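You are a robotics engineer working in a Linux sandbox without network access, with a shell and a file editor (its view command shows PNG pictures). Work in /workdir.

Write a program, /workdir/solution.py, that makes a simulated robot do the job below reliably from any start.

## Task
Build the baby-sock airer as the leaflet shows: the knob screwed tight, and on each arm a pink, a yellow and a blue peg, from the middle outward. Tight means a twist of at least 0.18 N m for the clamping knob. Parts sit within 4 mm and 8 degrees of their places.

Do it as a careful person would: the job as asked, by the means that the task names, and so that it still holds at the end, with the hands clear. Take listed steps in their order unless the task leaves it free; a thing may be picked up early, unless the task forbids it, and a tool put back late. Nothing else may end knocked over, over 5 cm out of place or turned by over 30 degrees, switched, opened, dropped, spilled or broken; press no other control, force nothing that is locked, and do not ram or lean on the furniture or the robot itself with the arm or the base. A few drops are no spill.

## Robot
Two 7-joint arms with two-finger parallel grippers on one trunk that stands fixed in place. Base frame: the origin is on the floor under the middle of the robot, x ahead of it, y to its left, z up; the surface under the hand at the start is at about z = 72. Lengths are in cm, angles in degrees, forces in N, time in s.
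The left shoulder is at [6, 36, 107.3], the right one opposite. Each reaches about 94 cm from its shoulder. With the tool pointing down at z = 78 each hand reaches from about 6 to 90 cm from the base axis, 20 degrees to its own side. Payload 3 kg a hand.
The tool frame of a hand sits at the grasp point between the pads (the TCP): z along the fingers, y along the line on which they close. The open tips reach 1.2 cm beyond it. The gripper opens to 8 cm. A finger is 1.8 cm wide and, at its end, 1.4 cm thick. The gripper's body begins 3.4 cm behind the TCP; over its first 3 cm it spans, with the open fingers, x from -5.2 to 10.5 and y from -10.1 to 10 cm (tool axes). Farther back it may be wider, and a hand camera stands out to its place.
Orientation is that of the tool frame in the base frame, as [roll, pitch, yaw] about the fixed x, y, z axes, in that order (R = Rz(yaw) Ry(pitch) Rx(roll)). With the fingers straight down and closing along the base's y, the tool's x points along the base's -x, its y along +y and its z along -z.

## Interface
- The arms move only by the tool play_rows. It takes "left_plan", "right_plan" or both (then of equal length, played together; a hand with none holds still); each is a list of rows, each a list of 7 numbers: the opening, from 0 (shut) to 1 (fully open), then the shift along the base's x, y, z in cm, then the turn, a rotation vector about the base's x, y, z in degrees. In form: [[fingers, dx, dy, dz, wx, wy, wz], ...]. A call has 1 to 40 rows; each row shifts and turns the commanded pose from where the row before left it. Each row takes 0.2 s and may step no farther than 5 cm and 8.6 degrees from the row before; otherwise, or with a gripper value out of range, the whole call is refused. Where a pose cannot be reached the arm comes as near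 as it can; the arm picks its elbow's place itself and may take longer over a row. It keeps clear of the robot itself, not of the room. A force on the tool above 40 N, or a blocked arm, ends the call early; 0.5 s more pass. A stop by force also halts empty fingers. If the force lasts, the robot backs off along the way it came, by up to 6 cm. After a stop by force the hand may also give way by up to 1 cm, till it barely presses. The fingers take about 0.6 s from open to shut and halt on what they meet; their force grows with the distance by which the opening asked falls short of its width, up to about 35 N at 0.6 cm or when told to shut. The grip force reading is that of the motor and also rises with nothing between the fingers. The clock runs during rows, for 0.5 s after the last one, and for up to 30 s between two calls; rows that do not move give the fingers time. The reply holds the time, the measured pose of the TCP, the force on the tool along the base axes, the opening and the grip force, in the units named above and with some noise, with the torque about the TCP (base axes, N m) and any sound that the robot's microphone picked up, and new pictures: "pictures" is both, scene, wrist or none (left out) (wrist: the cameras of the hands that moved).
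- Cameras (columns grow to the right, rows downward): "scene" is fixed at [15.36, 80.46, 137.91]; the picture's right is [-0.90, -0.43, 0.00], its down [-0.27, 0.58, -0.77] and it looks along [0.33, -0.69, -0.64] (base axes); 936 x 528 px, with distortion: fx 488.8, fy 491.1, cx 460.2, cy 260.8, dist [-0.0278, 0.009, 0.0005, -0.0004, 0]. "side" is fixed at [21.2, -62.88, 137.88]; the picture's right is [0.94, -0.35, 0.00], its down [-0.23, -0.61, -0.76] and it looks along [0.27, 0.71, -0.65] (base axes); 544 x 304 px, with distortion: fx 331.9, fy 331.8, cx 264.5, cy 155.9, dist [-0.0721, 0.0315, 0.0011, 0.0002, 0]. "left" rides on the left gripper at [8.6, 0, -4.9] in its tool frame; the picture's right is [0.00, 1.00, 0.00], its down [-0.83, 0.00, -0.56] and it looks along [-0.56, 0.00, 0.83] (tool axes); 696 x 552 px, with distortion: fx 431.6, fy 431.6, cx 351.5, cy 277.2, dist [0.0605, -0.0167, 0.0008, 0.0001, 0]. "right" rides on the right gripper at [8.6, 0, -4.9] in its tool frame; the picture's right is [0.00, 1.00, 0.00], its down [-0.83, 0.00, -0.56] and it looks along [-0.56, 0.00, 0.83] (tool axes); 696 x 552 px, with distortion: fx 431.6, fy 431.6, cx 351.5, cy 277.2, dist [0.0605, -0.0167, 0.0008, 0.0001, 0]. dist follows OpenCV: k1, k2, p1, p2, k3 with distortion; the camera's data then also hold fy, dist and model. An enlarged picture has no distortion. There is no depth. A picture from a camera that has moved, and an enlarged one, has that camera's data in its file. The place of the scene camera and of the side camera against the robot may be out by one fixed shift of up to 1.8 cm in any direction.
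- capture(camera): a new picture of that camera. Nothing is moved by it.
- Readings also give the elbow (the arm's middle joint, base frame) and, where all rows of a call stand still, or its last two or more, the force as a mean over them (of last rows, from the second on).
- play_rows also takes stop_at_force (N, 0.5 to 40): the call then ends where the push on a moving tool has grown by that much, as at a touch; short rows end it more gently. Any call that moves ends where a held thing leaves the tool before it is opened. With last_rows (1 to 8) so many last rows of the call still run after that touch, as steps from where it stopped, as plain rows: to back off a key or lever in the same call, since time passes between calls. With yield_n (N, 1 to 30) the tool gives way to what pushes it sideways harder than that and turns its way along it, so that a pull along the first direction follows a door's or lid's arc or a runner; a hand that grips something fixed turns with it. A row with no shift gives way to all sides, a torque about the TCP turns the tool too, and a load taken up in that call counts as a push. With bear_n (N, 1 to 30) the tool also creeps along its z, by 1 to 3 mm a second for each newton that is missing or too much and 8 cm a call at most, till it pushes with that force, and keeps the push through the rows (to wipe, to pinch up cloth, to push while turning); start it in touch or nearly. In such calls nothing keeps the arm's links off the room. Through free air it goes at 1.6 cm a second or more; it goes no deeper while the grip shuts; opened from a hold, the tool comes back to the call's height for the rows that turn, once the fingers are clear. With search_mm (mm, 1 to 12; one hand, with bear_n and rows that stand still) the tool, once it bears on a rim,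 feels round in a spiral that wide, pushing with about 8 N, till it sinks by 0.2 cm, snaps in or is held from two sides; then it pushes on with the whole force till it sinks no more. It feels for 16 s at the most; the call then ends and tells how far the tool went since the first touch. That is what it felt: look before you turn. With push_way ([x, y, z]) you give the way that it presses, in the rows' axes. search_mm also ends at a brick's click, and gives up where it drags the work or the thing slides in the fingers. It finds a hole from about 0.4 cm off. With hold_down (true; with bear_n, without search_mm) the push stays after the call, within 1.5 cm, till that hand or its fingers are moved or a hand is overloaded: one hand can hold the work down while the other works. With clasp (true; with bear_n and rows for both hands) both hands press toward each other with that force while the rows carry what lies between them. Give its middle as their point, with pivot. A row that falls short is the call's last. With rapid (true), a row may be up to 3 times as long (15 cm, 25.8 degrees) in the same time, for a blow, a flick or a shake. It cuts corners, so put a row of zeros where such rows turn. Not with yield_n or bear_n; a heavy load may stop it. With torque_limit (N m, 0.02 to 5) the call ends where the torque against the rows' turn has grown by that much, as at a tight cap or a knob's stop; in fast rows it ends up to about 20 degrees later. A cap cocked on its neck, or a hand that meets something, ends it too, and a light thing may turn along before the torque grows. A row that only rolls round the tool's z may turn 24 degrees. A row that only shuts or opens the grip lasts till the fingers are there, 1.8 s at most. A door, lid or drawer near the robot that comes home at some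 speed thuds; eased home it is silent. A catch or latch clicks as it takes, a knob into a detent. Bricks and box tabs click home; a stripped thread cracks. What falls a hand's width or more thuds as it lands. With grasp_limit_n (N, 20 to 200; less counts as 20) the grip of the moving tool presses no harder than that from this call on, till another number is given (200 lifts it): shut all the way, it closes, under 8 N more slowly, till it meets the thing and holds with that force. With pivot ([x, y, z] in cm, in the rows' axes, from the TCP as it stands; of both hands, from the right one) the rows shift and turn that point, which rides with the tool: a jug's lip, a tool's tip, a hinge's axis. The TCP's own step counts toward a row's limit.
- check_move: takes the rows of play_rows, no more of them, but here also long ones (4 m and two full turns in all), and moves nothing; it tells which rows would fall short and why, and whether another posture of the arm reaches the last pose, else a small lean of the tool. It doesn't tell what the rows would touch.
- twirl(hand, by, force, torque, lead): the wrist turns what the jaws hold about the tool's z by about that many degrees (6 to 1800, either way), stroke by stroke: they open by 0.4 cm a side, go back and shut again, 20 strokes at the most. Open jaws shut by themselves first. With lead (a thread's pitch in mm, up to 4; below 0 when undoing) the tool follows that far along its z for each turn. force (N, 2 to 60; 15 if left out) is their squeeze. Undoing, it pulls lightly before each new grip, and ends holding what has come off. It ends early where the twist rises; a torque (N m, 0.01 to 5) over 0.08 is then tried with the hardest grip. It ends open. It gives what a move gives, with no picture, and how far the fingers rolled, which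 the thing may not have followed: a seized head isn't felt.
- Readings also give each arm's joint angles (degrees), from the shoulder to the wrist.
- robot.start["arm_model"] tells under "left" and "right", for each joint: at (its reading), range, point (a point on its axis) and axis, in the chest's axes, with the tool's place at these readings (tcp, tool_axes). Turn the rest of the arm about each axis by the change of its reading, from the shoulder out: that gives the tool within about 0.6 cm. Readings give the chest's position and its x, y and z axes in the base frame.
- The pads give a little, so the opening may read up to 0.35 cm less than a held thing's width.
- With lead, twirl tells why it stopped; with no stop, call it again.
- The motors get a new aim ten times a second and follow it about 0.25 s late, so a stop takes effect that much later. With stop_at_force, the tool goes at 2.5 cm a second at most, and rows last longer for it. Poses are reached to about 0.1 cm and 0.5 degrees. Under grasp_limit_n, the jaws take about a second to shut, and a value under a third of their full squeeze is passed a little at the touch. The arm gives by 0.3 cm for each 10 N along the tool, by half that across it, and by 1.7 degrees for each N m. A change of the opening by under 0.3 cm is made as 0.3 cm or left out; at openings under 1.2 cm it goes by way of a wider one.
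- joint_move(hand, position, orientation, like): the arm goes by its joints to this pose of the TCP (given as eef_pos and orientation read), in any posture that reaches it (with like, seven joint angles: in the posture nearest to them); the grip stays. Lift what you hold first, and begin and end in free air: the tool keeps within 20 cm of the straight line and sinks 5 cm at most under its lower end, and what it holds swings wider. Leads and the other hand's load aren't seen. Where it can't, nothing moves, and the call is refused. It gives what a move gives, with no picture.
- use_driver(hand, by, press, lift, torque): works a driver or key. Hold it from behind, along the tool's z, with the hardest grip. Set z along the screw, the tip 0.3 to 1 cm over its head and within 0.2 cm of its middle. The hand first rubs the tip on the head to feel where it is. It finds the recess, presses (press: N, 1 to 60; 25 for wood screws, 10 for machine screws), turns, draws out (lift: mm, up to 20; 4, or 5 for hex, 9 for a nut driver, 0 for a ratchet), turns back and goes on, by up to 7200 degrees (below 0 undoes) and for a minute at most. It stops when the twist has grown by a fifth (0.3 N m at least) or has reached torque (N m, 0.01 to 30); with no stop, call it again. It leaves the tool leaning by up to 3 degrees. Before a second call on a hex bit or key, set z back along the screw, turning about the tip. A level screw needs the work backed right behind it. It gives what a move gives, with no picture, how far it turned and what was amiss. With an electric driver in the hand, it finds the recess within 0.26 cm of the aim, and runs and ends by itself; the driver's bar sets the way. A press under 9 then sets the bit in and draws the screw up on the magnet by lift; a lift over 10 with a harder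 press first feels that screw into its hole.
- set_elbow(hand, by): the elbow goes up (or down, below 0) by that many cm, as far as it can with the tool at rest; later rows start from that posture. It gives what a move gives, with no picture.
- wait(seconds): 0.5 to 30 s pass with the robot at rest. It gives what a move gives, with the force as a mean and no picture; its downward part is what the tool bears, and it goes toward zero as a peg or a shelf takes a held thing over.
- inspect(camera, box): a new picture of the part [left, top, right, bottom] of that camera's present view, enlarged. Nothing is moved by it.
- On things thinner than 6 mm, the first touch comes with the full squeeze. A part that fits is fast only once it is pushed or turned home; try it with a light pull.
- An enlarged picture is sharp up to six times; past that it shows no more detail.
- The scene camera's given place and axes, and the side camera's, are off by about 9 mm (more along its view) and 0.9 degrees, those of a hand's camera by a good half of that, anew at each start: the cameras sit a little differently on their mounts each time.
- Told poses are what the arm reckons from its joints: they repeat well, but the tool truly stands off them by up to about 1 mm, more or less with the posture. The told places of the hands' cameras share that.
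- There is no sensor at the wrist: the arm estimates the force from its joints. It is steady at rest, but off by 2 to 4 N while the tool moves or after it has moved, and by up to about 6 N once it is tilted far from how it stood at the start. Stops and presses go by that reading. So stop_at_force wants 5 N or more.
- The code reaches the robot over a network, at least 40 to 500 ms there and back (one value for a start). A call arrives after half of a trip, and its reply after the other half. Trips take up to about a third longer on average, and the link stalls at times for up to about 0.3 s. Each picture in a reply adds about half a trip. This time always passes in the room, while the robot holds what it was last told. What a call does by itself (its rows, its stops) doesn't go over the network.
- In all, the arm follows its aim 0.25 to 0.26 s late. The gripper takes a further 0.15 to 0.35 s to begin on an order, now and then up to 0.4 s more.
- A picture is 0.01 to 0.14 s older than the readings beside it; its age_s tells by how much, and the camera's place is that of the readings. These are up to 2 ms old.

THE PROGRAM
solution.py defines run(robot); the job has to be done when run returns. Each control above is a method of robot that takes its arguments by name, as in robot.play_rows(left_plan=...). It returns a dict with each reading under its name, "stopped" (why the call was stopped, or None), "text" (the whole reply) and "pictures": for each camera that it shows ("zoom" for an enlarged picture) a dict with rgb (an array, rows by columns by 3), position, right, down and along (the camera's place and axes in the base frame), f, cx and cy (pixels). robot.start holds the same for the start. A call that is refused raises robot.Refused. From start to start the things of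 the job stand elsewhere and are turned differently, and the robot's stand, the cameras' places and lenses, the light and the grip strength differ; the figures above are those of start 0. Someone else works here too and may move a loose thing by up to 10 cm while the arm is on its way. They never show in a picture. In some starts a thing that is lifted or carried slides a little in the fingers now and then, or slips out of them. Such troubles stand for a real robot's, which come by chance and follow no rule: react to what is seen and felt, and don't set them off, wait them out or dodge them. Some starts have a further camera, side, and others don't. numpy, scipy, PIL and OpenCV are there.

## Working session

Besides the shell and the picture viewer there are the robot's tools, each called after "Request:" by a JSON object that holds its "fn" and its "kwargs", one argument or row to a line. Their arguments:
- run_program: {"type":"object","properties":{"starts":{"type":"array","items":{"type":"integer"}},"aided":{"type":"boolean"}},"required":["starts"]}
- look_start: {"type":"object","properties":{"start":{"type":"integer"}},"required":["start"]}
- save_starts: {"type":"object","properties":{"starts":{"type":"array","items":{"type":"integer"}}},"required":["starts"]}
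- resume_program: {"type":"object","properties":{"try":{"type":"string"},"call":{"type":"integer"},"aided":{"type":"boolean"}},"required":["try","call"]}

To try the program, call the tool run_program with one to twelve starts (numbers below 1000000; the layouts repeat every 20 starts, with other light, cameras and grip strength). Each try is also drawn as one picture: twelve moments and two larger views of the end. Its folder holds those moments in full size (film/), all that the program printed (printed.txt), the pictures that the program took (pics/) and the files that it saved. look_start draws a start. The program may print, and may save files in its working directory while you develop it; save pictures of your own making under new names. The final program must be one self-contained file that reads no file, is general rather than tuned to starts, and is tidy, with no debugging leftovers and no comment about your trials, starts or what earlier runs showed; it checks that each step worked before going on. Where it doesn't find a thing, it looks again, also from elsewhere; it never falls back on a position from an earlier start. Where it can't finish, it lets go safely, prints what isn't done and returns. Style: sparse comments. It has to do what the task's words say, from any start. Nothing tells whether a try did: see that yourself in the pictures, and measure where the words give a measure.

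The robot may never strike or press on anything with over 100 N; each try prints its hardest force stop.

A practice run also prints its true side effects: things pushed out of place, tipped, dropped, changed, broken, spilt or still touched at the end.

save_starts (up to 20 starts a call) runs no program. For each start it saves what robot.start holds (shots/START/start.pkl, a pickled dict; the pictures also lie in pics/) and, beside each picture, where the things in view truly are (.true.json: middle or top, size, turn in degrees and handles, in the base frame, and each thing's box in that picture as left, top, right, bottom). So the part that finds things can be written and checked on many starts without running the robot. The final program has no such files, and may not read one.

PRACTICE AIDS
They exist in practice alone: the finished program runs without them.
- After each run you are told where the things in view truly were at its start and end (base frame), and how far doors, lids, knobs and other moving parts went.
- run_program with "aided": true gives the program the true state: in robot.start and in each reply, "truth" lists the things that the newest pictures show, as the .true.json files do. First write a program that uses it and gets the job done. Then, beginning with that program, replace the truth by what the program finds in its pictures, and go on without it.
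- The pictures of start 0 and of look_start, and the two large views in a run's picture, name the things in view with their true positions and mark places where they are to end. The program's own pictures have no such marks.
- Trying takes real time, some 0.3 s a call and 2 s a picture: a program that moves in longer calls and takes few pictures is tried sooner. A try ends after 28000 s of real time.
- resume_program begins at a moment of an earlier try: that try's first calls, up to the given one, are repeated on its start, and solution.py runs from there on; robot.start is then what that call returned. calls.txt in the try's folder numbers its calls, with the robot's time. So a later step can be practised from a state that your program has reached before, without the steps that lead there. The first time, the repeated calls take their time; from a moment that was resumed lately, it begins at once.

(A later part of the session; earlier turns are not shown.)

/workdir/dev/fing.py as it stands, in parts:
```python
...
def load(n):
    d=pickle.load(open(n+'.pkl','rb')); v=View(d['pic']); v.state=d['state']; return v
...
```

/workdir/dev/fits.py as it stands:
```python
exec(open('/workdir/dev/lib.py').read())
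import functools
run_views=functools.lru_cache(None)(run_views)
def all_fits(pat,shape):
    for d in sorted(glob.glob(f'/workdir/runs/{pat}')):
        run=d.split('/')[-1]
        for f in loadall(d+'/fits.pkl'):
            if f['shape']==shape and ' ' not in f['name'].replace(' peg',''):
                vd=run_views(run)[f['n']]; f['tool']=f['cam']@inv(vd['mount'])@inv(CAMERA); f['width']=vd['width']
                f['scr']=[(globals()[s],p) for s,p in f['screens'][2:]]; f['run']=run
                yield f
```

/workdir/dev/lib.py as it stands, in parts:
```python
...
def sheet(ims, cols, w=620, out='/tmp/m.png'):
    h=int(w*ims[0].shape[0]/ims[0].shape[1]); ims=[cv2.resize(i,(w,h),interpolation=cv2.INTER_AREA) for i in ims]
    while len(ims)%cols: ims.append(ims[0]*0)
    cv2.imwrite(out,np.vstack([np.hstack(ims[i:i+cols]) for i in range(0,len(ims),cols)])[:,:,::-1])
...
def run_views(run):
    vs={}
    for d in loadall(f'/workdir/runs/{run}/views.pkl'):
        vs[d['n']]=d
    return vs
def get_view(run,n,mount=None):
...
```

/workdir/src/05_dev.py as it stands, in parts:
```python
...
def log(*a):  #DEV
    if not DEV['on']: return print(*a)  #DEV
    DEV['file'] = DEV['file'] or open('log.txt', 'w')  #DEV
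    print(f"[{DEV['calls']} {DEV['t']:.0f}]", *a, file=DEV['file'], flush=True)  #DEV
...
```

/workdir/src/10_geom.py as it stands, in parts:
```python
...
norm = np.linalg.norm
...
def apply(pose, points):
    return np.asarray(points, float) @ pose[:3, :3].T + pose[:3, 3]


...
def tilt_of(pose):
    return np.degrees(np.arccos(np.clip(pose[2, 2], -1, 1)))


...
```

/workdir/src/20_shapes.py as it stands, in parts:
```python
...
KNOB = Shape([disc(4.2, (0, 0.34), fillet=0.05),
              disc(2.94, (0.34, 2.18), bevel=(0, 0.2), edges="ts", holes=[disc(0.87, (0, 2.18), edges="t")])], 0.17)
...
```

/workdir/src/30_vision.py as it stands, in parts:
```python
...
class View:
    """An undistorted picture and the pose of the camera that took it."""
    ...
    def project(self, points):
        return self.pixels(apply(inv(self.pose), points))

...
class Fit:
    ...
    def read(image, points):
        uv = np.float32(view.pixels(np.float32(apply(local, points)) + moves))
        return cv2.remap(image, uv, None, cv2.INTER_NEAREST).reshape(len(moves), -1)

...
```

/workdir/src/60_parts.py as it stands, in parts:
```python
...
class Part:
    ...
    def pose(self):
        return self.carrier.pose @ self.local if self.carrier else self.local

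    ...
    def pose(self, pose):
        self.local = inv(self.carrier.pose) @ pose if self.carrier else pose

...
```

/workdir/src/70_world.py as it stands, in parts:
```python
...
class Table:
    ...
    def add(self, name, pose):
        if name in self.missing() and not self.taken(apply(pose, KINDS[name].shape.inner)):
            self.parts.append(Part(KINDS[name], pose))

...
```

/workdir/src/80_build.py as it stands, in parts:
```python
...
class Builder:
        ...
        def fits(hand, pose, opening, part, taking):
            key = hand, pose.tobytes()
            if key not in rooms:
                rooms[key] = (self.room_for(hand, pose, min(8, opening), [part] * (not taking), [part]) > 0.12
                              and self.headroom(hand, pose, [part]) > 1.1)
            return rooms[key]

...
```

View /tmp/m.png

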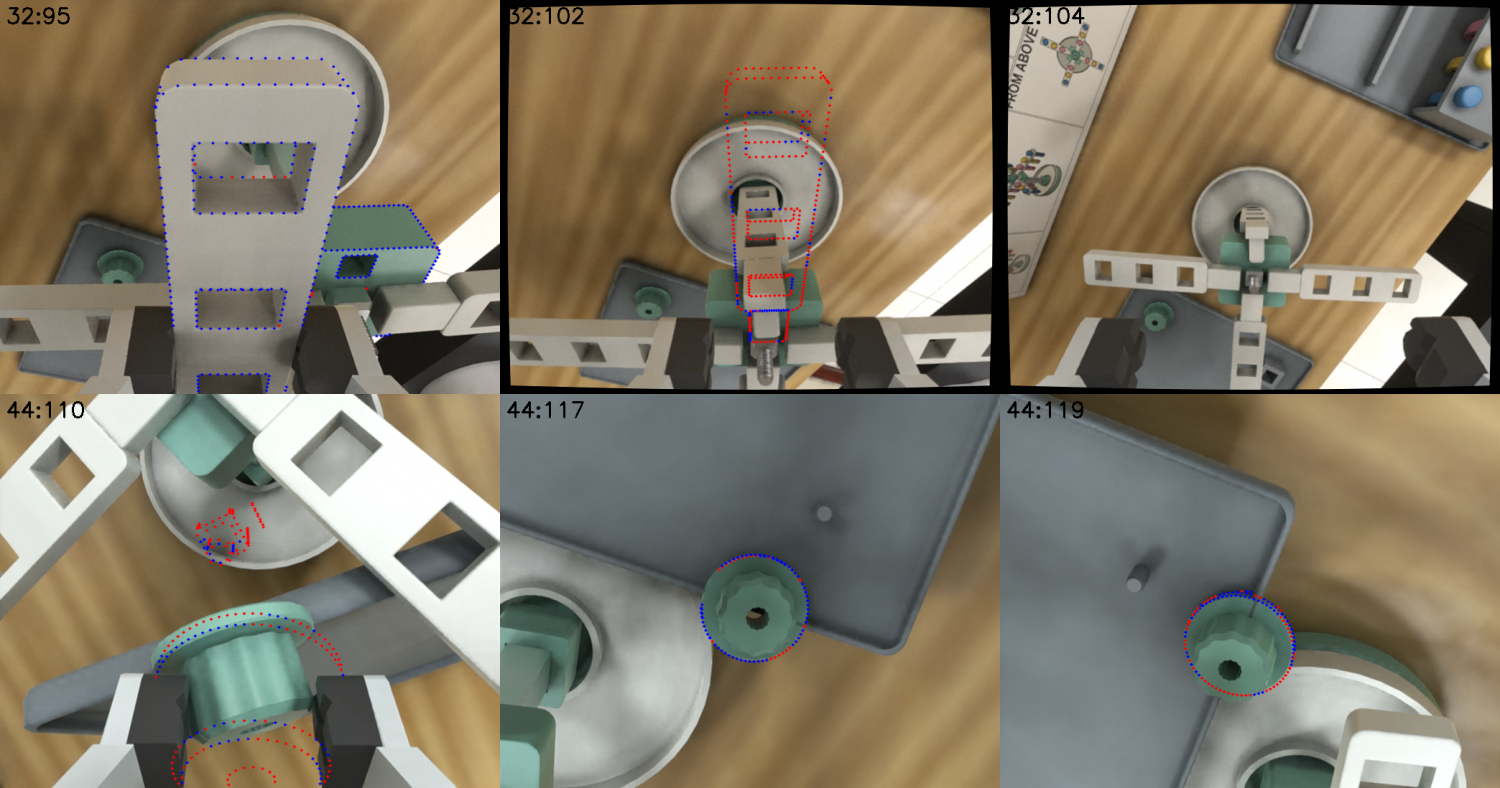

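```bash
cd /workdir; cat > /tmp/t6.py <<'E'
exec(open('/workdir/dev/fits.py').read())
ims=[]; seen=set()
for f in list(all_fits('012_*','KNOB'))+list(all_fits('011_*','KNOB')):
    if f['run'] in seen: continue
    seen.add(f['run']); v=get_view(f['run'],f['n']); v.pose=f['cam']
    c=v.project(apply(f['pose'],KNOB.middle)); r=3.6*v.f/norm(v.pose[:3,3]-f['pose'][:3,3])
    im=cv2.resize(cv2.getRectSubPix(v.rgb,(int(2*r),int(2*r)),tuple(c)),(260,260)); cv2.putText(im,f['run'][9:],(5,25),0,0.8,(255,255,0),2); ims.append(im)
    print(f['run'],f['pose'][:3,3],round(tilt_of(f['pose']),1))
sheet(ims,7,220)
E
python3 /tmp/t6.py; ls runs/012_start44/film; grep -h -A8 "choose knob" runs/012_start{44,27,21}/log.txt | grep play | sed 's/  */ /g' | cut -c1-80
```

```text
012_start21 [56.744 30.745 72.575] 0.7
012_start25 [55.573 34.16  72.553] 1.0
012_start26 [61.336 31.603 72.561] 0.5
012_start27 [55.59  29.363 72.664] 0.6
012_start30 [55.551 24.02  72.56 ] 0.9
012_start35 [61.636 33.148 72.547] 0.3
012_start36 [56.438 34.132 72.583] 0.1
012_start37 [57.513 33.016 72.587] 0.7
012_start42 [51.955 25.025 72.594] 0.4
012_start44 [66.314 18.711 72.797] 0.6
012_start59 [51.301 22.922 72.555] 0.7
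011_start1 [56.824 30.899 72.653] 0.4
011_start10 [55.567 24.13  72.555] 0.9
011_start11 [55.991 33.748 72.558] 0.6
011_start13 [50.838 43.983 72.629] 0.5
011_start14 [56.207 34.629 72.552] 0.0
011_start19 [51.301 22.855 72.554] 0.3
011_start3 [56.164 32.007 72.623] 0.1
011_start8 [51.451 27.101 72.566] 0.7
011_start9 [50.956 29.949 72.601] 0.6
00_0s.png
01_55s.png
02_74s.png
03_88s.png
04_99s.png
05_111s.png
06_132s.png
07_156s.png
08_177s.png
09_197s.png
10_237s.png
11_276s.png
[103 210] . play_ r 12 [ 39.97 -49.85 107.95] F [ 0.9 -0.2 -0.3] w 3.75 q [-11 -
[104 214] . play_ l 15 [66.44 19.06 78.27] F [ 0.8 -0.8 0.8] w 4.34 q [ 2 42 10 
[106 217] . play_ l 9 [66.43 18.93 74.6 ] F [0.1 0.2 1.5] w 4.34 q [ 3 47 10 100
[107 219] . play_ l 1 [66.43 18.93 74.63] F [ 0.3 -0.3 1.6] w 2.76 q [ 2 47 10 1
[108 220] . play_ l 3 [66.39 18.91 76.92] F [-0.2 -0.1 -3.1] w 2.76 q [ 2 44 10 
[109 223] . play_ l 9 [60.69 8.84 95.2 ] F [-0.1 1.4 -3.8] w 2.91 q [ 9 20 13 11
[99 202] . play_ r 18 [ 39.99 -49.92 107.95] F [-1.8 -0.7 -1.2] w 3.72 q [ -9 -3
[100 205] . play_ l 13 [55.68 29.45 78.47] F [ 2.5 1.4 -0.5] w 4.3 q [ -2 25 8 1
[102 208] . play_ l 9 [55.54 29.41 74.68] F [ 0.4 -0.6 -1. ] w 4.3 q [ 0 31 6 13
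[103 210] . play_ l 1 [55.52 29.42 74.71] F [ 0.1 -0.7 -0.4] w 2.88 q [ 0 31 6 1
[104 211] . play_ l 3 [55.47 29.42 76.96] F [ 0.1 1.6 -3.9] w 2.88 q [ -1 27 7 1
[105 214] . play_ l 10 [47.68 11.49 95.62] F [ 1. 0.1 -0.2] w 2.88 q [ 6 -1 24 1
[110 200] . play_ r 12 [ 40.04 -50.02 107.95] F [0. 1.7 0.4] w 3.66 q [ -9 -33 -
[111 202] . play_ l 10 [56.85 30.5 78.35] F [ 0.3 0. -1.1] w 4.29 q [ 16 26 -9 1
[113 205] . play_ l 9 [56.86 30.78 74.42] F [-1.9 0.3 -0.8] w 4.29 q [ 14 32 -6 
[114 206] . play_ l 1 [56.86 30.78 74.42] F [-1.6 -0.1 -0.8] w 2.86 q [ 14 32 -6
[115 208] . play_ l 3 [56.82 30.74 76.71] F [ 1. 0.6 -1.4] w 2.86 q [ 15 29 -7 1
[116 211] . play_ l 11 [49.78 7.17 95.38] F [ 1.3 0. -0.8] w 2.86 q [ 30 5 3 131
```

View /tmp/m.png

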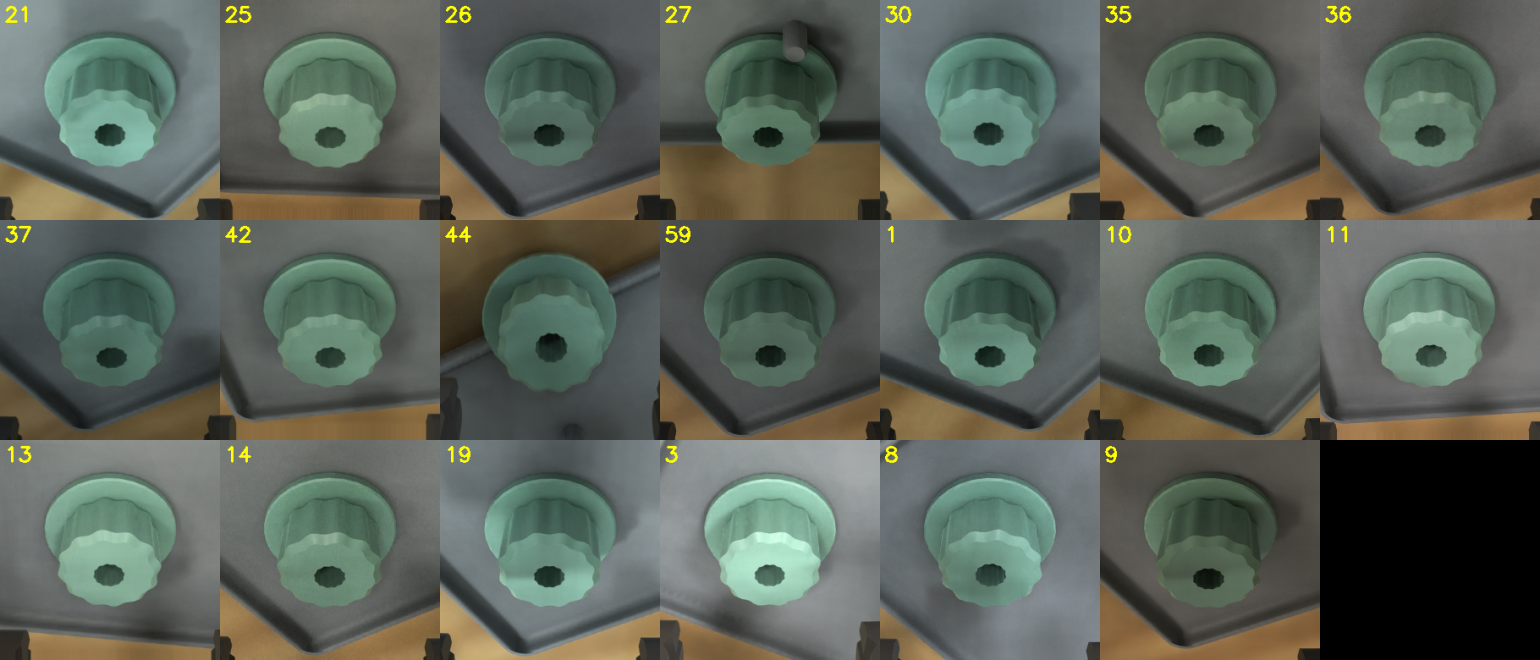

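```bash
cd /workdir; grep -i "knob" runs/00[78]_start4/log.txt runs/012_start44/log.txt | grep -v identify | sed 's/  */ /g' | cut -c6-150 | head -14; cat > /tmp/t7.py <<'E'
exec(open('/workdir/dev/lib.py').read())
ims=[]; P=np.array([66.3,18.7,73.8])
rn='012_start44'; vd=run_views(rn); mount=[d for d in vd.values() if d['hand']=='left'][-1]['mount']
for n in (2,5,8,105):
    v=get_view(rn,n,mount); c=v.project(P); r=5*v.f/norm(v.pose[:3,3]-P)
    ims.append(cv2.resize(cv2.getRectSubPix(v.rgb,(int(2*r),int(2*r)),tuple(c)),(500,500),interpolation=cv2.INTER_CUBIC))
s=pickle.load(open('/workdir/shots/4/start.pkl','rb')); v=View(s['pictures']['scene']); c=v.project(P)
ims.append(cv2.resize(cv2.getRectSubPix(v.rgb,(60,60),tuple(c)),(500,500),interpolation=cv2.INTER_CUBIC))
ims.append(cv2.resize(get_view(rn,115).rgb,(500,500)))
sheet(ims,3,480)
E
python3 /tmp/t7.py
```

```text
007_start4/log.txt:[3 2] fit 2 detect knob share 0.76 of 238 moved [ 0.15 -0.04 -0.33 -1. -0.72 0. ] at [66.64 18.73 73.26]
007_start4/log.txt:[3 2] fit 3 detect knob share 0.71 of 232 moved [ 0.09 0.09 -0.09 -1.05 0.47 -0. ] at [66.41 18.76 73.5 ]
007_start4/log.txt:[9 16] part knob [66.64 18.73 73.26] 0.0 1.2
008_start4/log.txt:[3 2] fit 2 detect knob share 0.81 of 238 moved [ 0.02 -0.05 -0.03 1.44 0.03 -0.86] at [66.51 18.8 73.56]
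008_start4/log.txt:[3 2] fit 3 detect knob share 0.72 of 232 moved [ 0.05 0.16 -0. 0.11 -0.47 0.96] at [66.41 18.79 73.59]
008_start4/log.txt:[9 17] part knob [66.51 18.8 73.56] -0.9 1.4
012_start44/log.txt:[3 2] fit 2 detect knob share 0.84 of 238 moved [ 0.02 -0. -0.02 0.2 1.37 3.61] at [66.35 18.8 73.57]
012_start44/log.txt:[3 2] fit 3 detect knob share 0.69 of 215 moved [ 0.03 0.28 -0.01 0.26 -0.26 0.35] at [66.06 19.29 73.58]
012_start44/log.txt:[9 23] part knob [66.35 18.8 73.57] 3.6 1.4
012_start44/log.txt:[102 206] ===== knob
012_start44/log.txt:[102 206] choose knob left 4.2 lean 23 22 yaw -120 site [0.1 0.18 1.86] spare 1.3 short 0
012_start44/log.txt:[105 214] fit 105 knob share 0.77 of 202 moved [-0.03 -0.09 0.32 -0.42 -0.83 0.05] at [66.32 18.72 73.89]
012_start44/log.txt:[110 223] fit 110 knob share 0.40 of 133 moved [ -0.04 -0.23 0.89 -16.58 7.99 0.14] at [60.6 8.42 95.34]
012_start44/log.txt:[111 224] DROP knob [59.22 5.84 98.4 ]
```

View /tmp/m.png

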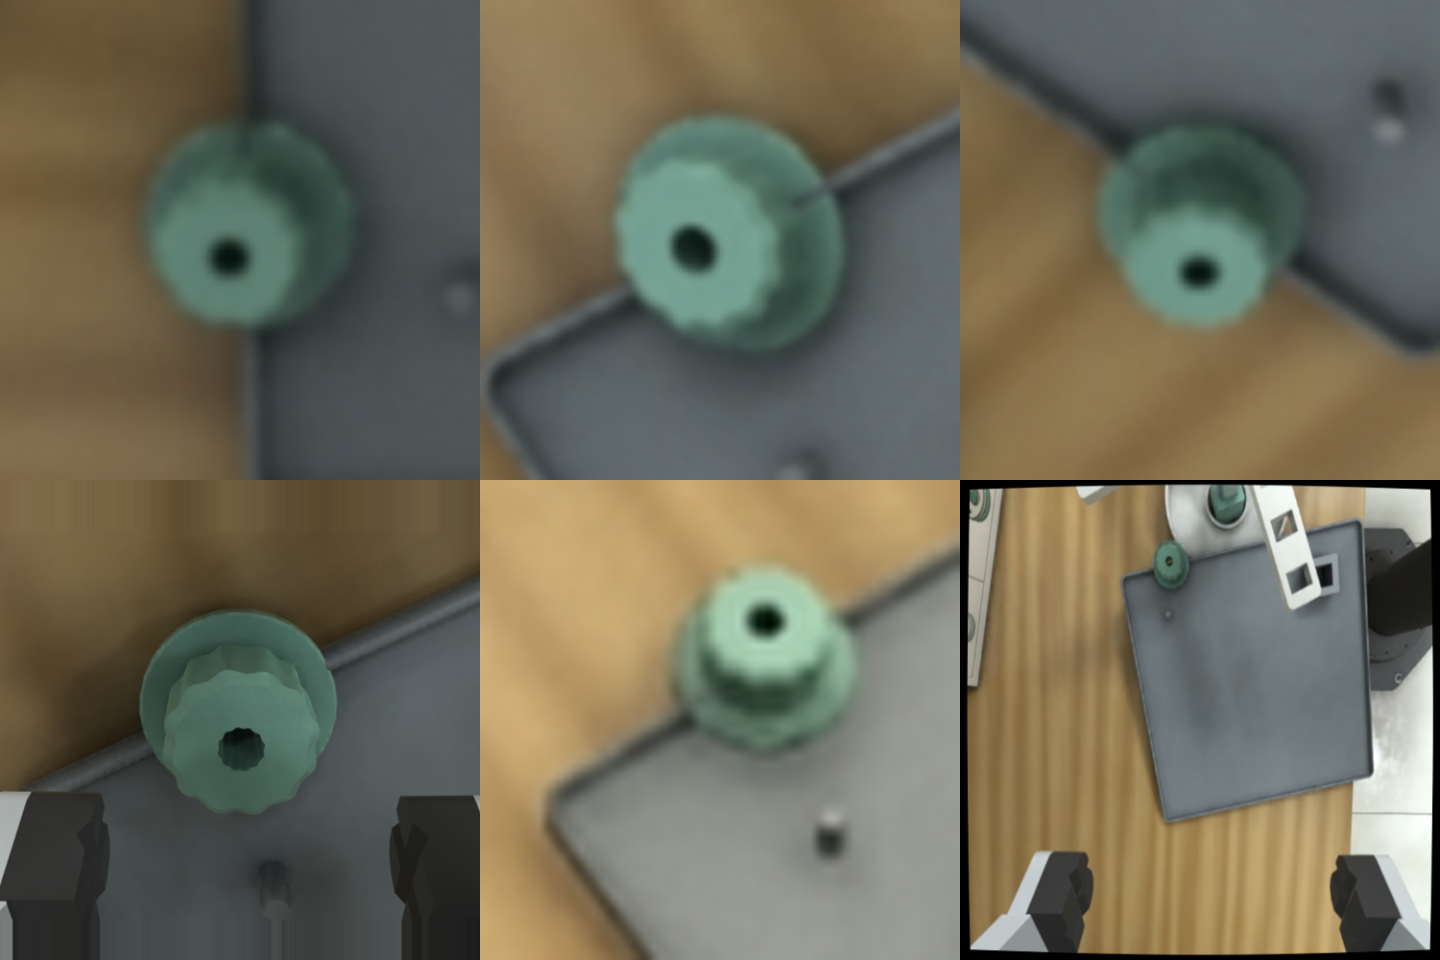

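```bash
cd /workdir; cat > dev/arms.py <<'E'
import glob,re,sys,numpy as np
np.set_printoptions(precision=2,suppress=True,linewidth=200)
name=sys.argv[2]; n=0
for f in sorted(glob.glob(f'/workdir/runs/{sys.argv[1]}_*/log.txt')):
    for k,sec in enumerate([s for s in open(f).read().split('=====') if s.startswith(' '+name)]):
        low=[float(m.split()[2]) for m in re.findall(r'lower \[(.*?)\]',sec)]; n+=1
        if len(low)>1 or (low and low[0]>0.12+0.75*(name=='knob')):
            c=re.findall(r'choose \w+ (\w+) \S+ lean (\d+) \d+ yaw (\S+)',sec)[-1]
            print(f.split('/')[-2],k,c,low,[re.sub(' +',' ',x) for x in re.findall(r'fit \d+ (\w+ share \S+ of \d+ moved \[.*?\])',sec)[1:3]])
print(n)
E
for p in arm hub mast dish knob; do python3 dev/arms.py '01[012]' $p | cut -c1-230; done
```

```text
011_start10 3 ('right', '0', '0') [0.54, 0.26, 0.1] ['arm share 0.95 of 227 moved [ 0.08 0.08 0. 0.03 -0.1 0.15]', 'hub share 0.91 of 108 moved [-0.15 0.13 -0.11 -0.42 -0.66 0.07]']
011_start3 3 ('right', '12', '-180') [0.16] ['arm share 0.95 of 189 moved [-0.1 0.03 0.02 -0.27 0.06 -0.02]', 'hub share 0.53 of 102 moved [ 0.29 -0.2 0.15 -0.98 0.17 -2.6 ]']
012_start32 2 ('right', '12', '180') [1.72, -0.11] ['arm share 0.93 of 179 moved [ 0.03 0. 0.02 -0.33 -0.19 0.09]', 'hub share 0.91 of 124 moved [ 0.07 0.18 0.14 -1.24 -0.28 -0.21]']
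012_start32 3 ('right', '0', '0') [1.13, 0.23] ['arm share 0.96 of 199 moved [-0.04 0.01 -0.35 -0.8 -0.07 0.2 ]', 'hub share 0.96 of 89 moved [-0.39 -0.02 -0.09 0.07 -2.36 0.14]']
012_start44 3 ('right', '0', '0') [1.96, 0.14] ['arm share 0.92 of 220 moved [-0.01 0.08 0.05 0.1 0.2 -0.04]', 'hub share 0.98 of 98 moved [ 0.14 0.03 -0.09 0.59 1.12 0.47]']
87
22
011_start1 0 ('left', '1', '-180') [3.03, 0.04] ['mast share 0.74 of 244 moved [-0.03 0.04 0.02 0.11 -0.13 -0.14]', 'foot share 0.96 of 112 moved [-0.01 -0.08 0.21 -0.19 -0.15 0.13]']
012_start25 0 ('left', '12', '-180') [2.98, 2.97, 0.05] ['mast share 0.49 of 227 moved [-0.01 0. -0.1 0.13 0.82 0.2 ]', 'foot share 0.85 of 110 moved [-0.1 -0.02 0.11 -0.22 0. 0.15]']
23
011_start1 0 ('left', '0', '150') [0.24] ['dish share 0.93 of 145 moved [-0.04 0.09 -0.04 0.08 -0.14 0. ]', 'foot share 0.00 of 0 moved [0. 0. 0. 0. 0. 0.]']
23
011_start3 0 ('left', '0', '-150') [0.89] ['knob share 0.89 of 147 moved [ 0.05 0.01 -0.01 0. 0.17 -0. ]', 'mast share 0.79 of 70 moved [ 0.02 -0.1 -0.13 0.18 0.16 1.76]']
20
```

```bash
cd /workdir && wc -l src/*.py && cat src/00_head.py src/05_dev.py src/10_geom.py src/20_shapes.py
```

```text
   15 src/00_head.py
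   22 src/05_dev.py
   57 src/10_geom.py
  240 src/20_shapes.py
  262 src/30_vision.py
   67 src/40_kin.py
  174 src/50_hand.py
   84 src/60_parts.py
  250 src/70_world.py
  717 src/80_build.py
 1888 total
"""Builds the baby-sock airer: dish, mast, hub, four arms, knob, twelve pegs.

Every part is located by fitting a model of its edges to pictures of the hand
cameras. Lengths are in cm and angles in degrees; poses are 4 x 4 matrices.
"""
import contextlib
import copy
import itertools
from collections import namedtuple

import cv2
import numpy as np
from scipy.optimize import linear_sum_assignment
from scipy.spatial.transform import Rotation

import pickle, time, os  #DEV
np.set_printoptions(precision=2, suppress=True, linewidth=200)  #DEV
DEV = dict(n=0, t=0, calls=0, file=None, t0=time.time(), on=True)  #DEV
def log(*a):  #DEV
    if not DEV['on']: return print(*a)  #DEV
    DEV['file'] = DEV['file'] or open('log.txt', 'w')  #DEV
    print(f"[{DEV['calls']} {DEV['t']:.0f}]", *a, file=DEV['file'], flush=True)  #DEV
def dev_call(hand, control, arguments, reply):  #DEV
    DEV['t'] = reply['t']; DEV['calls'] += 1  #DEV
    extra = {k: v for k, v in reply.items() if not k.startswith(('left_', 'right_', 'chest', 'stopped in', 'stops so', 'left joints', 'right joints')) and k not in ('text', 'pictures', 'truth', 't', 'stopped')}  #DEV
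    log('    .', control[:5], hand.name[0], len(arguments.get(hand.name + '_plan', ())), hand.pose[:3, 3], 'F', hand.force, 'w', hand.width, 'q', hand.joints.round().astype(int), (reply['stopped'] or '')[:(75 if control == 'play_rows' else 300)], extra or '')  #DEV
def dev_look(hand, view, picture):  #DEV
    DEV['calls'] += 1; view.n = DEV['calls']  #DEV
    pickle.dump(dict(pic={k: v for k, v in picture.items() if k != 'rgb'}, mount=hand.mount, width=hand.width, hand=hand.name, wood=hand.wood, n=view.n), open('views.pkl', 'ab'))  #DEV
def shape_name(s): return [k for k, v in globals().items() if v is s and k.isupper()][0]  #DEV
def dev_fit(view, name, shape, pose, result, screens):  #DEV
    log('  fit', getattr(view, 'n', 0), name, 'share %.2f of %d' % (result.share, result.count), 'moved', np.r_[apply(result.pose, shape.middle) - apply(pose, shape.middle), gap(pose, result.pose)[3:]], 'at', apply(result.pose, shape.middle))  #DEV
    if DEV['on']: pickle.dump(dict(n=view.n, name=name, shape=shape_name(shape), start=pose, pose=result.pose, cam=view.pose, screens=[(shape_name(s), p) for s, p in [*view.fingers, *screens]]), open('fits.pkl', 'ab'))  #DEV
def dev_end(builder):  #DEV
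    print('real time', round(time.time() - DEV['t0']))  #DEV
def dev_table(table, part, niches=()):  #DEV
    if DEV['on']: pickle.dump(dict(n=DEV['calls'], i=table.parts.index(part), niches=list(niches), rack=table.rack, tray=table.tray, height=table.height, parts=[(p.name, p.pose, p.lost, p.seated, p.home) for p in table.parts]), open('tables.pkl', 'ab'))  #DEV

# ---------------------------------------------------------------- geometry

EX, EY, EZ = np.eye(3)
norm = np.linalg.norm
inv = np.linalg.inv


def unit(v):
    return v / (norm(v, axis=-1, keepdims=True) + 1e-12)


def shift(x=0.0, y=0.0, z=0.0):
    pose = np.eye(4)
    pose[:3, 3] = x, y, z
    return pose


def turn(x=0.0, y=0.0, z=0.0):
    pose = np.eye(4)
    pose[:3, :3] = cv2.Rodrigues(np.radians([x, y, z], dtype=float))[0]
    return pose


def apply(pose, points):
    return np.asarray(points, float) @ pose[:3, :3].T + pose[:3, 3]


def nudge(pose, step, pivot=None):
    """Shift a pose by step[:3] and turn it by step[3:] about the pivot."""
    pivot = pose[:3, 3] if pivot is None else pivot
    move = turn(*step[3:6])
    move[:3, 3] = pivot + step[:3] - move[:3, :3] @ pivot
    return move @ pose


def gap(pose, goal):
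    """The step that nudges pose to goal."""
    spin = Rotation.from_matrix(goal[:3, :3] @ pose[:3, :3].T)
    return np.r_[goal[:3, 3] - pose[:3, 3], spin.as_rotvec(degrees=True)]


def yaw_of(pose):
    return np.degrees(np.arctan2(pose[1, 0], pose[0, 0]))


def tilt_of(pose):
    return np.degrees(np.arccos(np.clip(pose[2, 2], -1, 1)))


def turned(pose, count):
    return [pose @ turn(z=a) for a in np.arange(count) * 360 / count]


def wrap(angle, period=360.0):
    return (angle + period / 2) % period - period / 2


# ------------------------------------------------------------ part models

class Block:
    """An upright box with rounded (or cut) corners, and holes through it."""

    def __init__(self, size, z, at=(0, 0), corner=0.0, cut=False, fillet=0.0,
                 bevel=(0.0, 0.0), holes=(), edges="tbs"):
        self.half = np.broadcast_to(size, 2) / 2.0
        self.z, self.at = z, np.array(at, float)
        self.corner, self.cut, self.fillet, self.bevel = corner, cut, fillet, bevel
        self.holes, self.drawn = holes, edges
        self.low = np.r_[self.at - self.half, z[0]]
        self.high = np.r_[self.at + self.half, z[1]]

    def flat_distance(self, p):
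        x = np.abs(p[..., 0] - self.at[0]) - self.half[0]
        y = np.abs(p[..., 1] - self.at[1]) - self.half[1]
        if self.cut:
            return np.maximum(np.maximum(x, y), (x + y + self.corner) * 0.707)
        x, y = x + self.corner, y + self.corner
        outer = np.hypot(np.maximum(x, 0), np.maximum(y, 0))
        return outer + np.minimum(np.maximum(x, y), 0) - self.corner

    def distance(self, p):
        flat = self.flat_distance(p)
        d = flat
        for beyond, bevel in zip((self.z[0] - p[..., 2], p[..., 2] - self.z[1]), self.bevel):
            d = np.maximum(d, np.maximum(beyond, (flat + beyond + bevel + self.fillet) * 0.707))
        for hole in self.holes:
            d = np.maximum(d, -hole.flat_distance(p))
        return d

    def outline(self, inset, spacing):
        radius = 0.0 if self.cut else max(self.corner - inset, 0.0)
        trim = self.corner if self.cut else radius
        half = np.r_[self.half - inset, 0]
        for n, t in ((EX, EY), (EY, -EX), (-EX, -EY), (-EY, EX)):
            reach = abs(half @ t) - trim
            for s in spread(-reach, reach, spacing):
                yield half * n + s * t, n
            for s in spread(0, radius * np.pi / 2, spacing):
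                m = n * np.cos(s / radius) + t * np.sin(s / radius)
                yield (half - radius) * (n + t) + radius * m, m

    def edges(self, spacing, side=1):
        """Edge samples: point, the two faces' normals, rounding radius."""
        base, r = np.r_[self.at, 0], self.fillet
        for name, z, up, bevel in zip("bt", self.z, (-EZ, EZ), self.bevel):
            if name not in self.drawn:
                continue
            for p, n in self.outline(r, spacing):
                face = unit(n + up) if bevel else up
                yield [*(base + p + z * EZ - (r + bevel) * up), *(side * n), *face, r]
            if bevel:
                for p, n in self.outline(bevel, spacing):
                    yield [*(base + p + z * EZ), *unit(n + up), *up, 0]
        if "s" in self.drawn:
            half, c = np.r_[self.half, 0], self.corner
            heights = spread(self.z[0] + r + self.bevel[0], self.z[1] - r - self.bevel[1], spacing)
            for z, n, t in itertools.product(heights, (EX, -EX), (EY, -EY)):
                p = base + half * (n + t) + z * EZ
                if self.cut:
                    yield [*(p - c * t), *n, *unit(n + t), 0]
                    yield [*(p - c * n), *t, *unit(n + t), 0]
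                else:
                    yield [*(p - c * (n + t)), *n, *t, c]
        for hole in self.holes:
            yield from hole.edges(spacing, -1)


def spread(a, b, spacing):
    count = int((b - a) / spacing + 0.37)
    return a + (np.arange(count) + 0.5) * (b - a) / max(count, 1)


def disc(diameter, z, **options):
    return Block(diameter, z, corner=diameter / 2, **options)


class Shape:
    def __init__(self, blocks, spacing, lines=()):
        self.blocks = blocks
        self.set_edges([row for block in blocks for row in block.edges(spacing)] + list(lines))
        self.set_bounds([corner for block in blocks for corner in (block.low, block.high)])
        grid = np.array(list(itertools.product(*np.linspace(self.low, self.high, 15).T)))
        self.inner = grid[self.distance(grid) < -0.11]
        self.probes = self.inner[np.arange(len(self.inner)) * 0.618034 % 1 < 40 / (len(self.inner) + 1)]

    def set_edges(self, rows):
        rows = np.reshape(rows, (-1, 10))
        self.points, self.face_a, self.face_b = rows[:, :3], rows[:, 3:6], rows[:, 6:9]
        self.radius = rows[:, 9]
        self.along = unit(np.cross(self.face_a, self.face_b))

    def set_bounds(self, points):
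        self.low, self.high = np.min(points, axis=0), np.max(points, axis=0)
        self.middle = (self.low + self.high) / 2
        self.corners = np.array(list(itertools.product(*zip(self.low, self.high))))

    def distance(self, points):
        return np.min([b.distance(points) for b in self.blocks], axis=0)

    def hides(self, points, eye):
        rays = unit(eye - points) + 1e-9
        hidden = np.zeros(len(points), bool)
        steps = np.linspace(0.03, 0.97, 14)
        for block in self.blocks:
            a, b = (block.low - points) / rays, (block.high - points) / rays
            near = np.maximum(np.minimum(a, b).max(1), 0.02)
            far = np.minimum(np.maximum(a, b).min(1), norm(eye - points, axis=1))
            hit = np.flatnonzero((far > near) & ~hidden)
            if len(hit):
                t = near[hit, None] + (far - near)[hit, None] * steps
                probes = points[hit, None] + t[..., None] * rays[hit, None]
                hidden[hit] = (block.distance(probes) < -0.012).any(1)
        return hidden

    def contour(self, eye):
        """Where each edge sample appears from the eye, and whether it faces it."""
        sight = eye - self.points
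        a, b = (sight * self.face_a).sum(1), (sight * self.face_b).sum(1)
        rim = (a > self.radius) != (b > self.radius)
        crease = (a > self.radius) & (b > self.radius) & (self.radius < 0.08)
        middle = unit(self.face_a + self.face_b)
        across = unit(np.cross(self.along, sight))
        across *= np.sign((across * middle).sum(1))[:, None]
        out = np.where(rim[:, None], across, middle)
        return self.points + self.radius[:, None] * out, rim | crease


class Group(Shape):
    """Shapes, each at its pose, that are looked for as one."""

    def __init__(self, members):
        self.members = members
        self.set_edges(np.vstack([np.c_[apply(pose, s.points), s.face_a @ pose[:3, :3].T,
                                        s.face_b @ pose[:3, :3].T, s.radius] for s, pose in members]))
        self.set_bounds(self.points)

    def hides(self, points, eye):
        return hidden_by(self.members, points, eye)


def hidden_by(screens, points, eye):
    hidden = np.zeros(len(points), bool)
    for shape, pose in screens:
        back = inv(pose)
        hidden[~hidden] = shape.hides(apply(back, points[~hidden]), apply(back, eye))
    return hidden


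def tray(size, at=(0, 0), edges=""):
    hollow = Block(np.subtract(size, 0.6), (0, TRAY_RIM), at, corner=0.5, edges=edges)
    return [Block(size, (0, TRAY_FLOOR - 0.1), at, edges=""),
            Block(size, (0, TRAY_RIM), at, corner=0.8, edges=edges, holes=[hollow])]


def stroke(a, b, face_a, face_b, spacing):
    a, b = np.array(a, float), np.array(b, float)
    return [[*(a + s * unit(b - a)), *face_a, *face_b, 0] for s in spread(0, norm(b - a), spacing)]


def peg_shape():
    outer = [(0.78, -1.12), (0.57, -2.85), (0.71, -3.6), (0.71, -4.65), (0.36, -5.8), (0.05, -5.8)]
    sides = list(zip(outer, outer[1:])) + [((0.14, -2.85), (0.44, -1.12))]
    lines = []
    for ((y0, z0), (y1, z1)), x, s in itertools.product(sides, (0.6, -0.6), (1, -1)):
        out = unit(np.array([0, s * (z0 - z1), y1 - y0]))
        lines += stroke((x, s * y0, z0), (x, s * y1, z1), np.sign(x) * EX, out, 0.12)
    for s in (1, -1):
        lines += stroke((-0.6, s * 0.36, -5.8), (0.6, s * 0.36, -5.8), (0, s * 0.96, -0.29), -EZ, 0.12)
    return Shape([disc(2.2, (0, 1.3), edges="s", fillet=0.2),
                  disc(2.2, (0.7, 1.3), edges="t", fillet=0.25),
                  disc(2.2, (0, 0.5), edges="b"),
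                  Block((1.3, 1.7), (-1.12, 0), edges="bs"),
                  Block((1.2, 1.3), (-2.2, -1.12), edges=""),
                  Block((1.2, 1.1), (-5.1, -2.2), edges=""),
                  Block((1.2, 1.4), (-4.65, -3.6), edges=""),
                  Block((1.2, 0.7), (-5.8, -5.1), edges="")], 0.15, lines)


TRAY_FLOOR, TRAY_RIM, RAIL_TOP, RACK_TOP = 0.5, 1.05, 2.9, 6.7
FOOT_TOP, SOCKET_FLOOR, SOCKET_TOP = 1.6, 1.6, 4.6
COLLAR_TOP, SPIGOT_TOP, STUD_TOP = 12.07, 15.15, 16.7
HUB_TOP, MORTISE, ARM_TOP = 2.2, 2.0, 0.98
PEG_TIP, PEG_NECK = 5.8, 1.12
THREAD, PITCH, TIGHT = 0.75, 1.25, 0.26  # cm, mm a turn, N m
SLOTS = {"pink": 3.65, "yellow": 7.05, "blue": 10.45}

FOOT = Shape([disc(14.4, (0, 1.33), fillet=0.2, edges="t"),
              Block(3.2, (FOOT_TOP, SOCKET_TOP), corner=0.3, fillet=0.03,
                    holes=[Block(1.88, (FOOT_TOP, SOCKET_TOP), edges="t")])], 0.2)
DISH = Shape([disc(15.03, (0.33, 1.77), edges="ts", holes=[disc(14.41, (0.33, 1.77), edges="t")]),
              disc(5.4, (0.33, 0.97), edges="t", holes=[disc(4.79, (0, 0.97), edges="tb")]),
              disc(14.4, (0, 0.33), edges="", holes=[disc(4.79, (0, 0.33), edges="")])], 0.35)
MAST = Shape([Block(1.8, (0, 11.57), corner=0.1, cut=True, bevel=(0.15, 0), edges="bs"),
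              Block(2.6, (11.57, COLLAR_TOP), corner=0.28, cut=True),
              Block(1.4, (COLLAR_TOP, SPIGOT_TOP), corner=0.08, cut=True, bevel=(0, 0.17), edges="ts"),
              disc(0.8, (SPIGOT_TOP, STUD_TOP), bevel=(0, 0.1), edges="ts")], 0.25)
HUB = Shape([Block(5.9, (0, HUB_TOP), corner=0.5, fillet=0.03,
                   holes=[Block(1.48, (0, HUB_TOP), edges="tb")]
                   + [Block(1.26, (0, HUB_TOP), at=MORTISE * a[:2], edges="tb") for a in (EX, EY, -EX, -EY)])], 0.2)
KNOB = Shape([disc(4.2, (0, 0.34), fillet=0.05),
              disc(2.94, (0.34, 2.18), bevel=(0, 0.2), edges="ts", holes=[disc(0.87, (0, 2.18), edges="t")])], 0.17)
ARM = Shape([Block(1.12, (-2, 0), bevel=(0.15, 0), edges="bs"),
             Block((2.7, 1.8), (0, ARM_TOP), at=(0.5, 0), corner=0.05, fillet=0.05),
             Block((10.2, 2.8), (0, ARM_TOP), at=(6.95, 0), corner=0.45, fillet=0.03,
                   holes=[Block((1.38, 1.78), (0, ARM_TOP), at=(x, 0), edges="tb") for x in SLOTS.values()])], 0.2)
PEG = peg_shape()
PEG_FACE = np.array(list(itertools.product((-0.4, 0, 0.4), (-0.4, 0, 0.4), (1.3,))))

HOLDER = (-8.8, -8.57)
TRAY = Shape(tray((28.9, 25.7), edges="t")
             + [Block(3.3, (0, 2.4), HOLDER, corner=0.2, edges="t", holes=[Block(2, (0, 2.4), HOLDER, edges="")])], 0.4)
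RACK = Shape([Block((9.0, 24.6), (RACK_TOP - 0.8, RACK_TOP), edges="t")]
             + [Block((9.0, 0.6), (0, RACK_TOP - 0.8), at=(0, y), edges="") for y in (-12, 12)]
             + [Block((0.6, 23), (0, RAIL_TOP - 0.03), at=(x, 0), edges="") for x in (10.9, 20.5)]
             + tray((27.3, 25.4), (8.75, 0)), 0.4)
RACK_SLOTS = list(itertools.product((-2.8, 2.8), range(-10, 11, 4)))
FULL_RACK = Shape(RACK.blocks[:1] + [disc(2.2, (RACK_TOP, RACK_TOP + 1.3), at=slot, fillet=0.05, edges="t")
                                     for slot in RACK_SLOTS], 0.4)
FINGER = Shape([Block((2.0, 1.65), (-0.7, 1.15), at=(0, 0.72), edges=""),
                Block((2.4, 2.0), (-4.0, -0.6), at=(0, 1.8), edges="")], 1)


def finger_marks():
    """The crisp lines of the finger that stands on the tool's +y side."""
    lines = [((0.905, 0.95, 0.8), (0.915, 0.95, -0.5), EX, EY),
             ((0.91, 1.435, 0.7), (0.91, 1.445, -0.5), EX, EY),
             ((0.75, 0.81, -0.616), (-0.72, 0.81, -0.616), -EZ, EY),
             ((-0.83, 0.72, -0.59), (-0.83, 0.08, -0.577), -EZ, -EX),
             ((0.83, 0.1, 0.997), (0.843, 1.33, 1.015), EX, EZ)]
    return [Shape([Block(0.1, (0, 0.1), edges="")], 1,
                  [row for line in lines for row in stroke(*(np.array(line) * [1, side, 1]), 0.07)])
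            for side in (1, -1)]


FINGER_MARKS = finger_marks()
```

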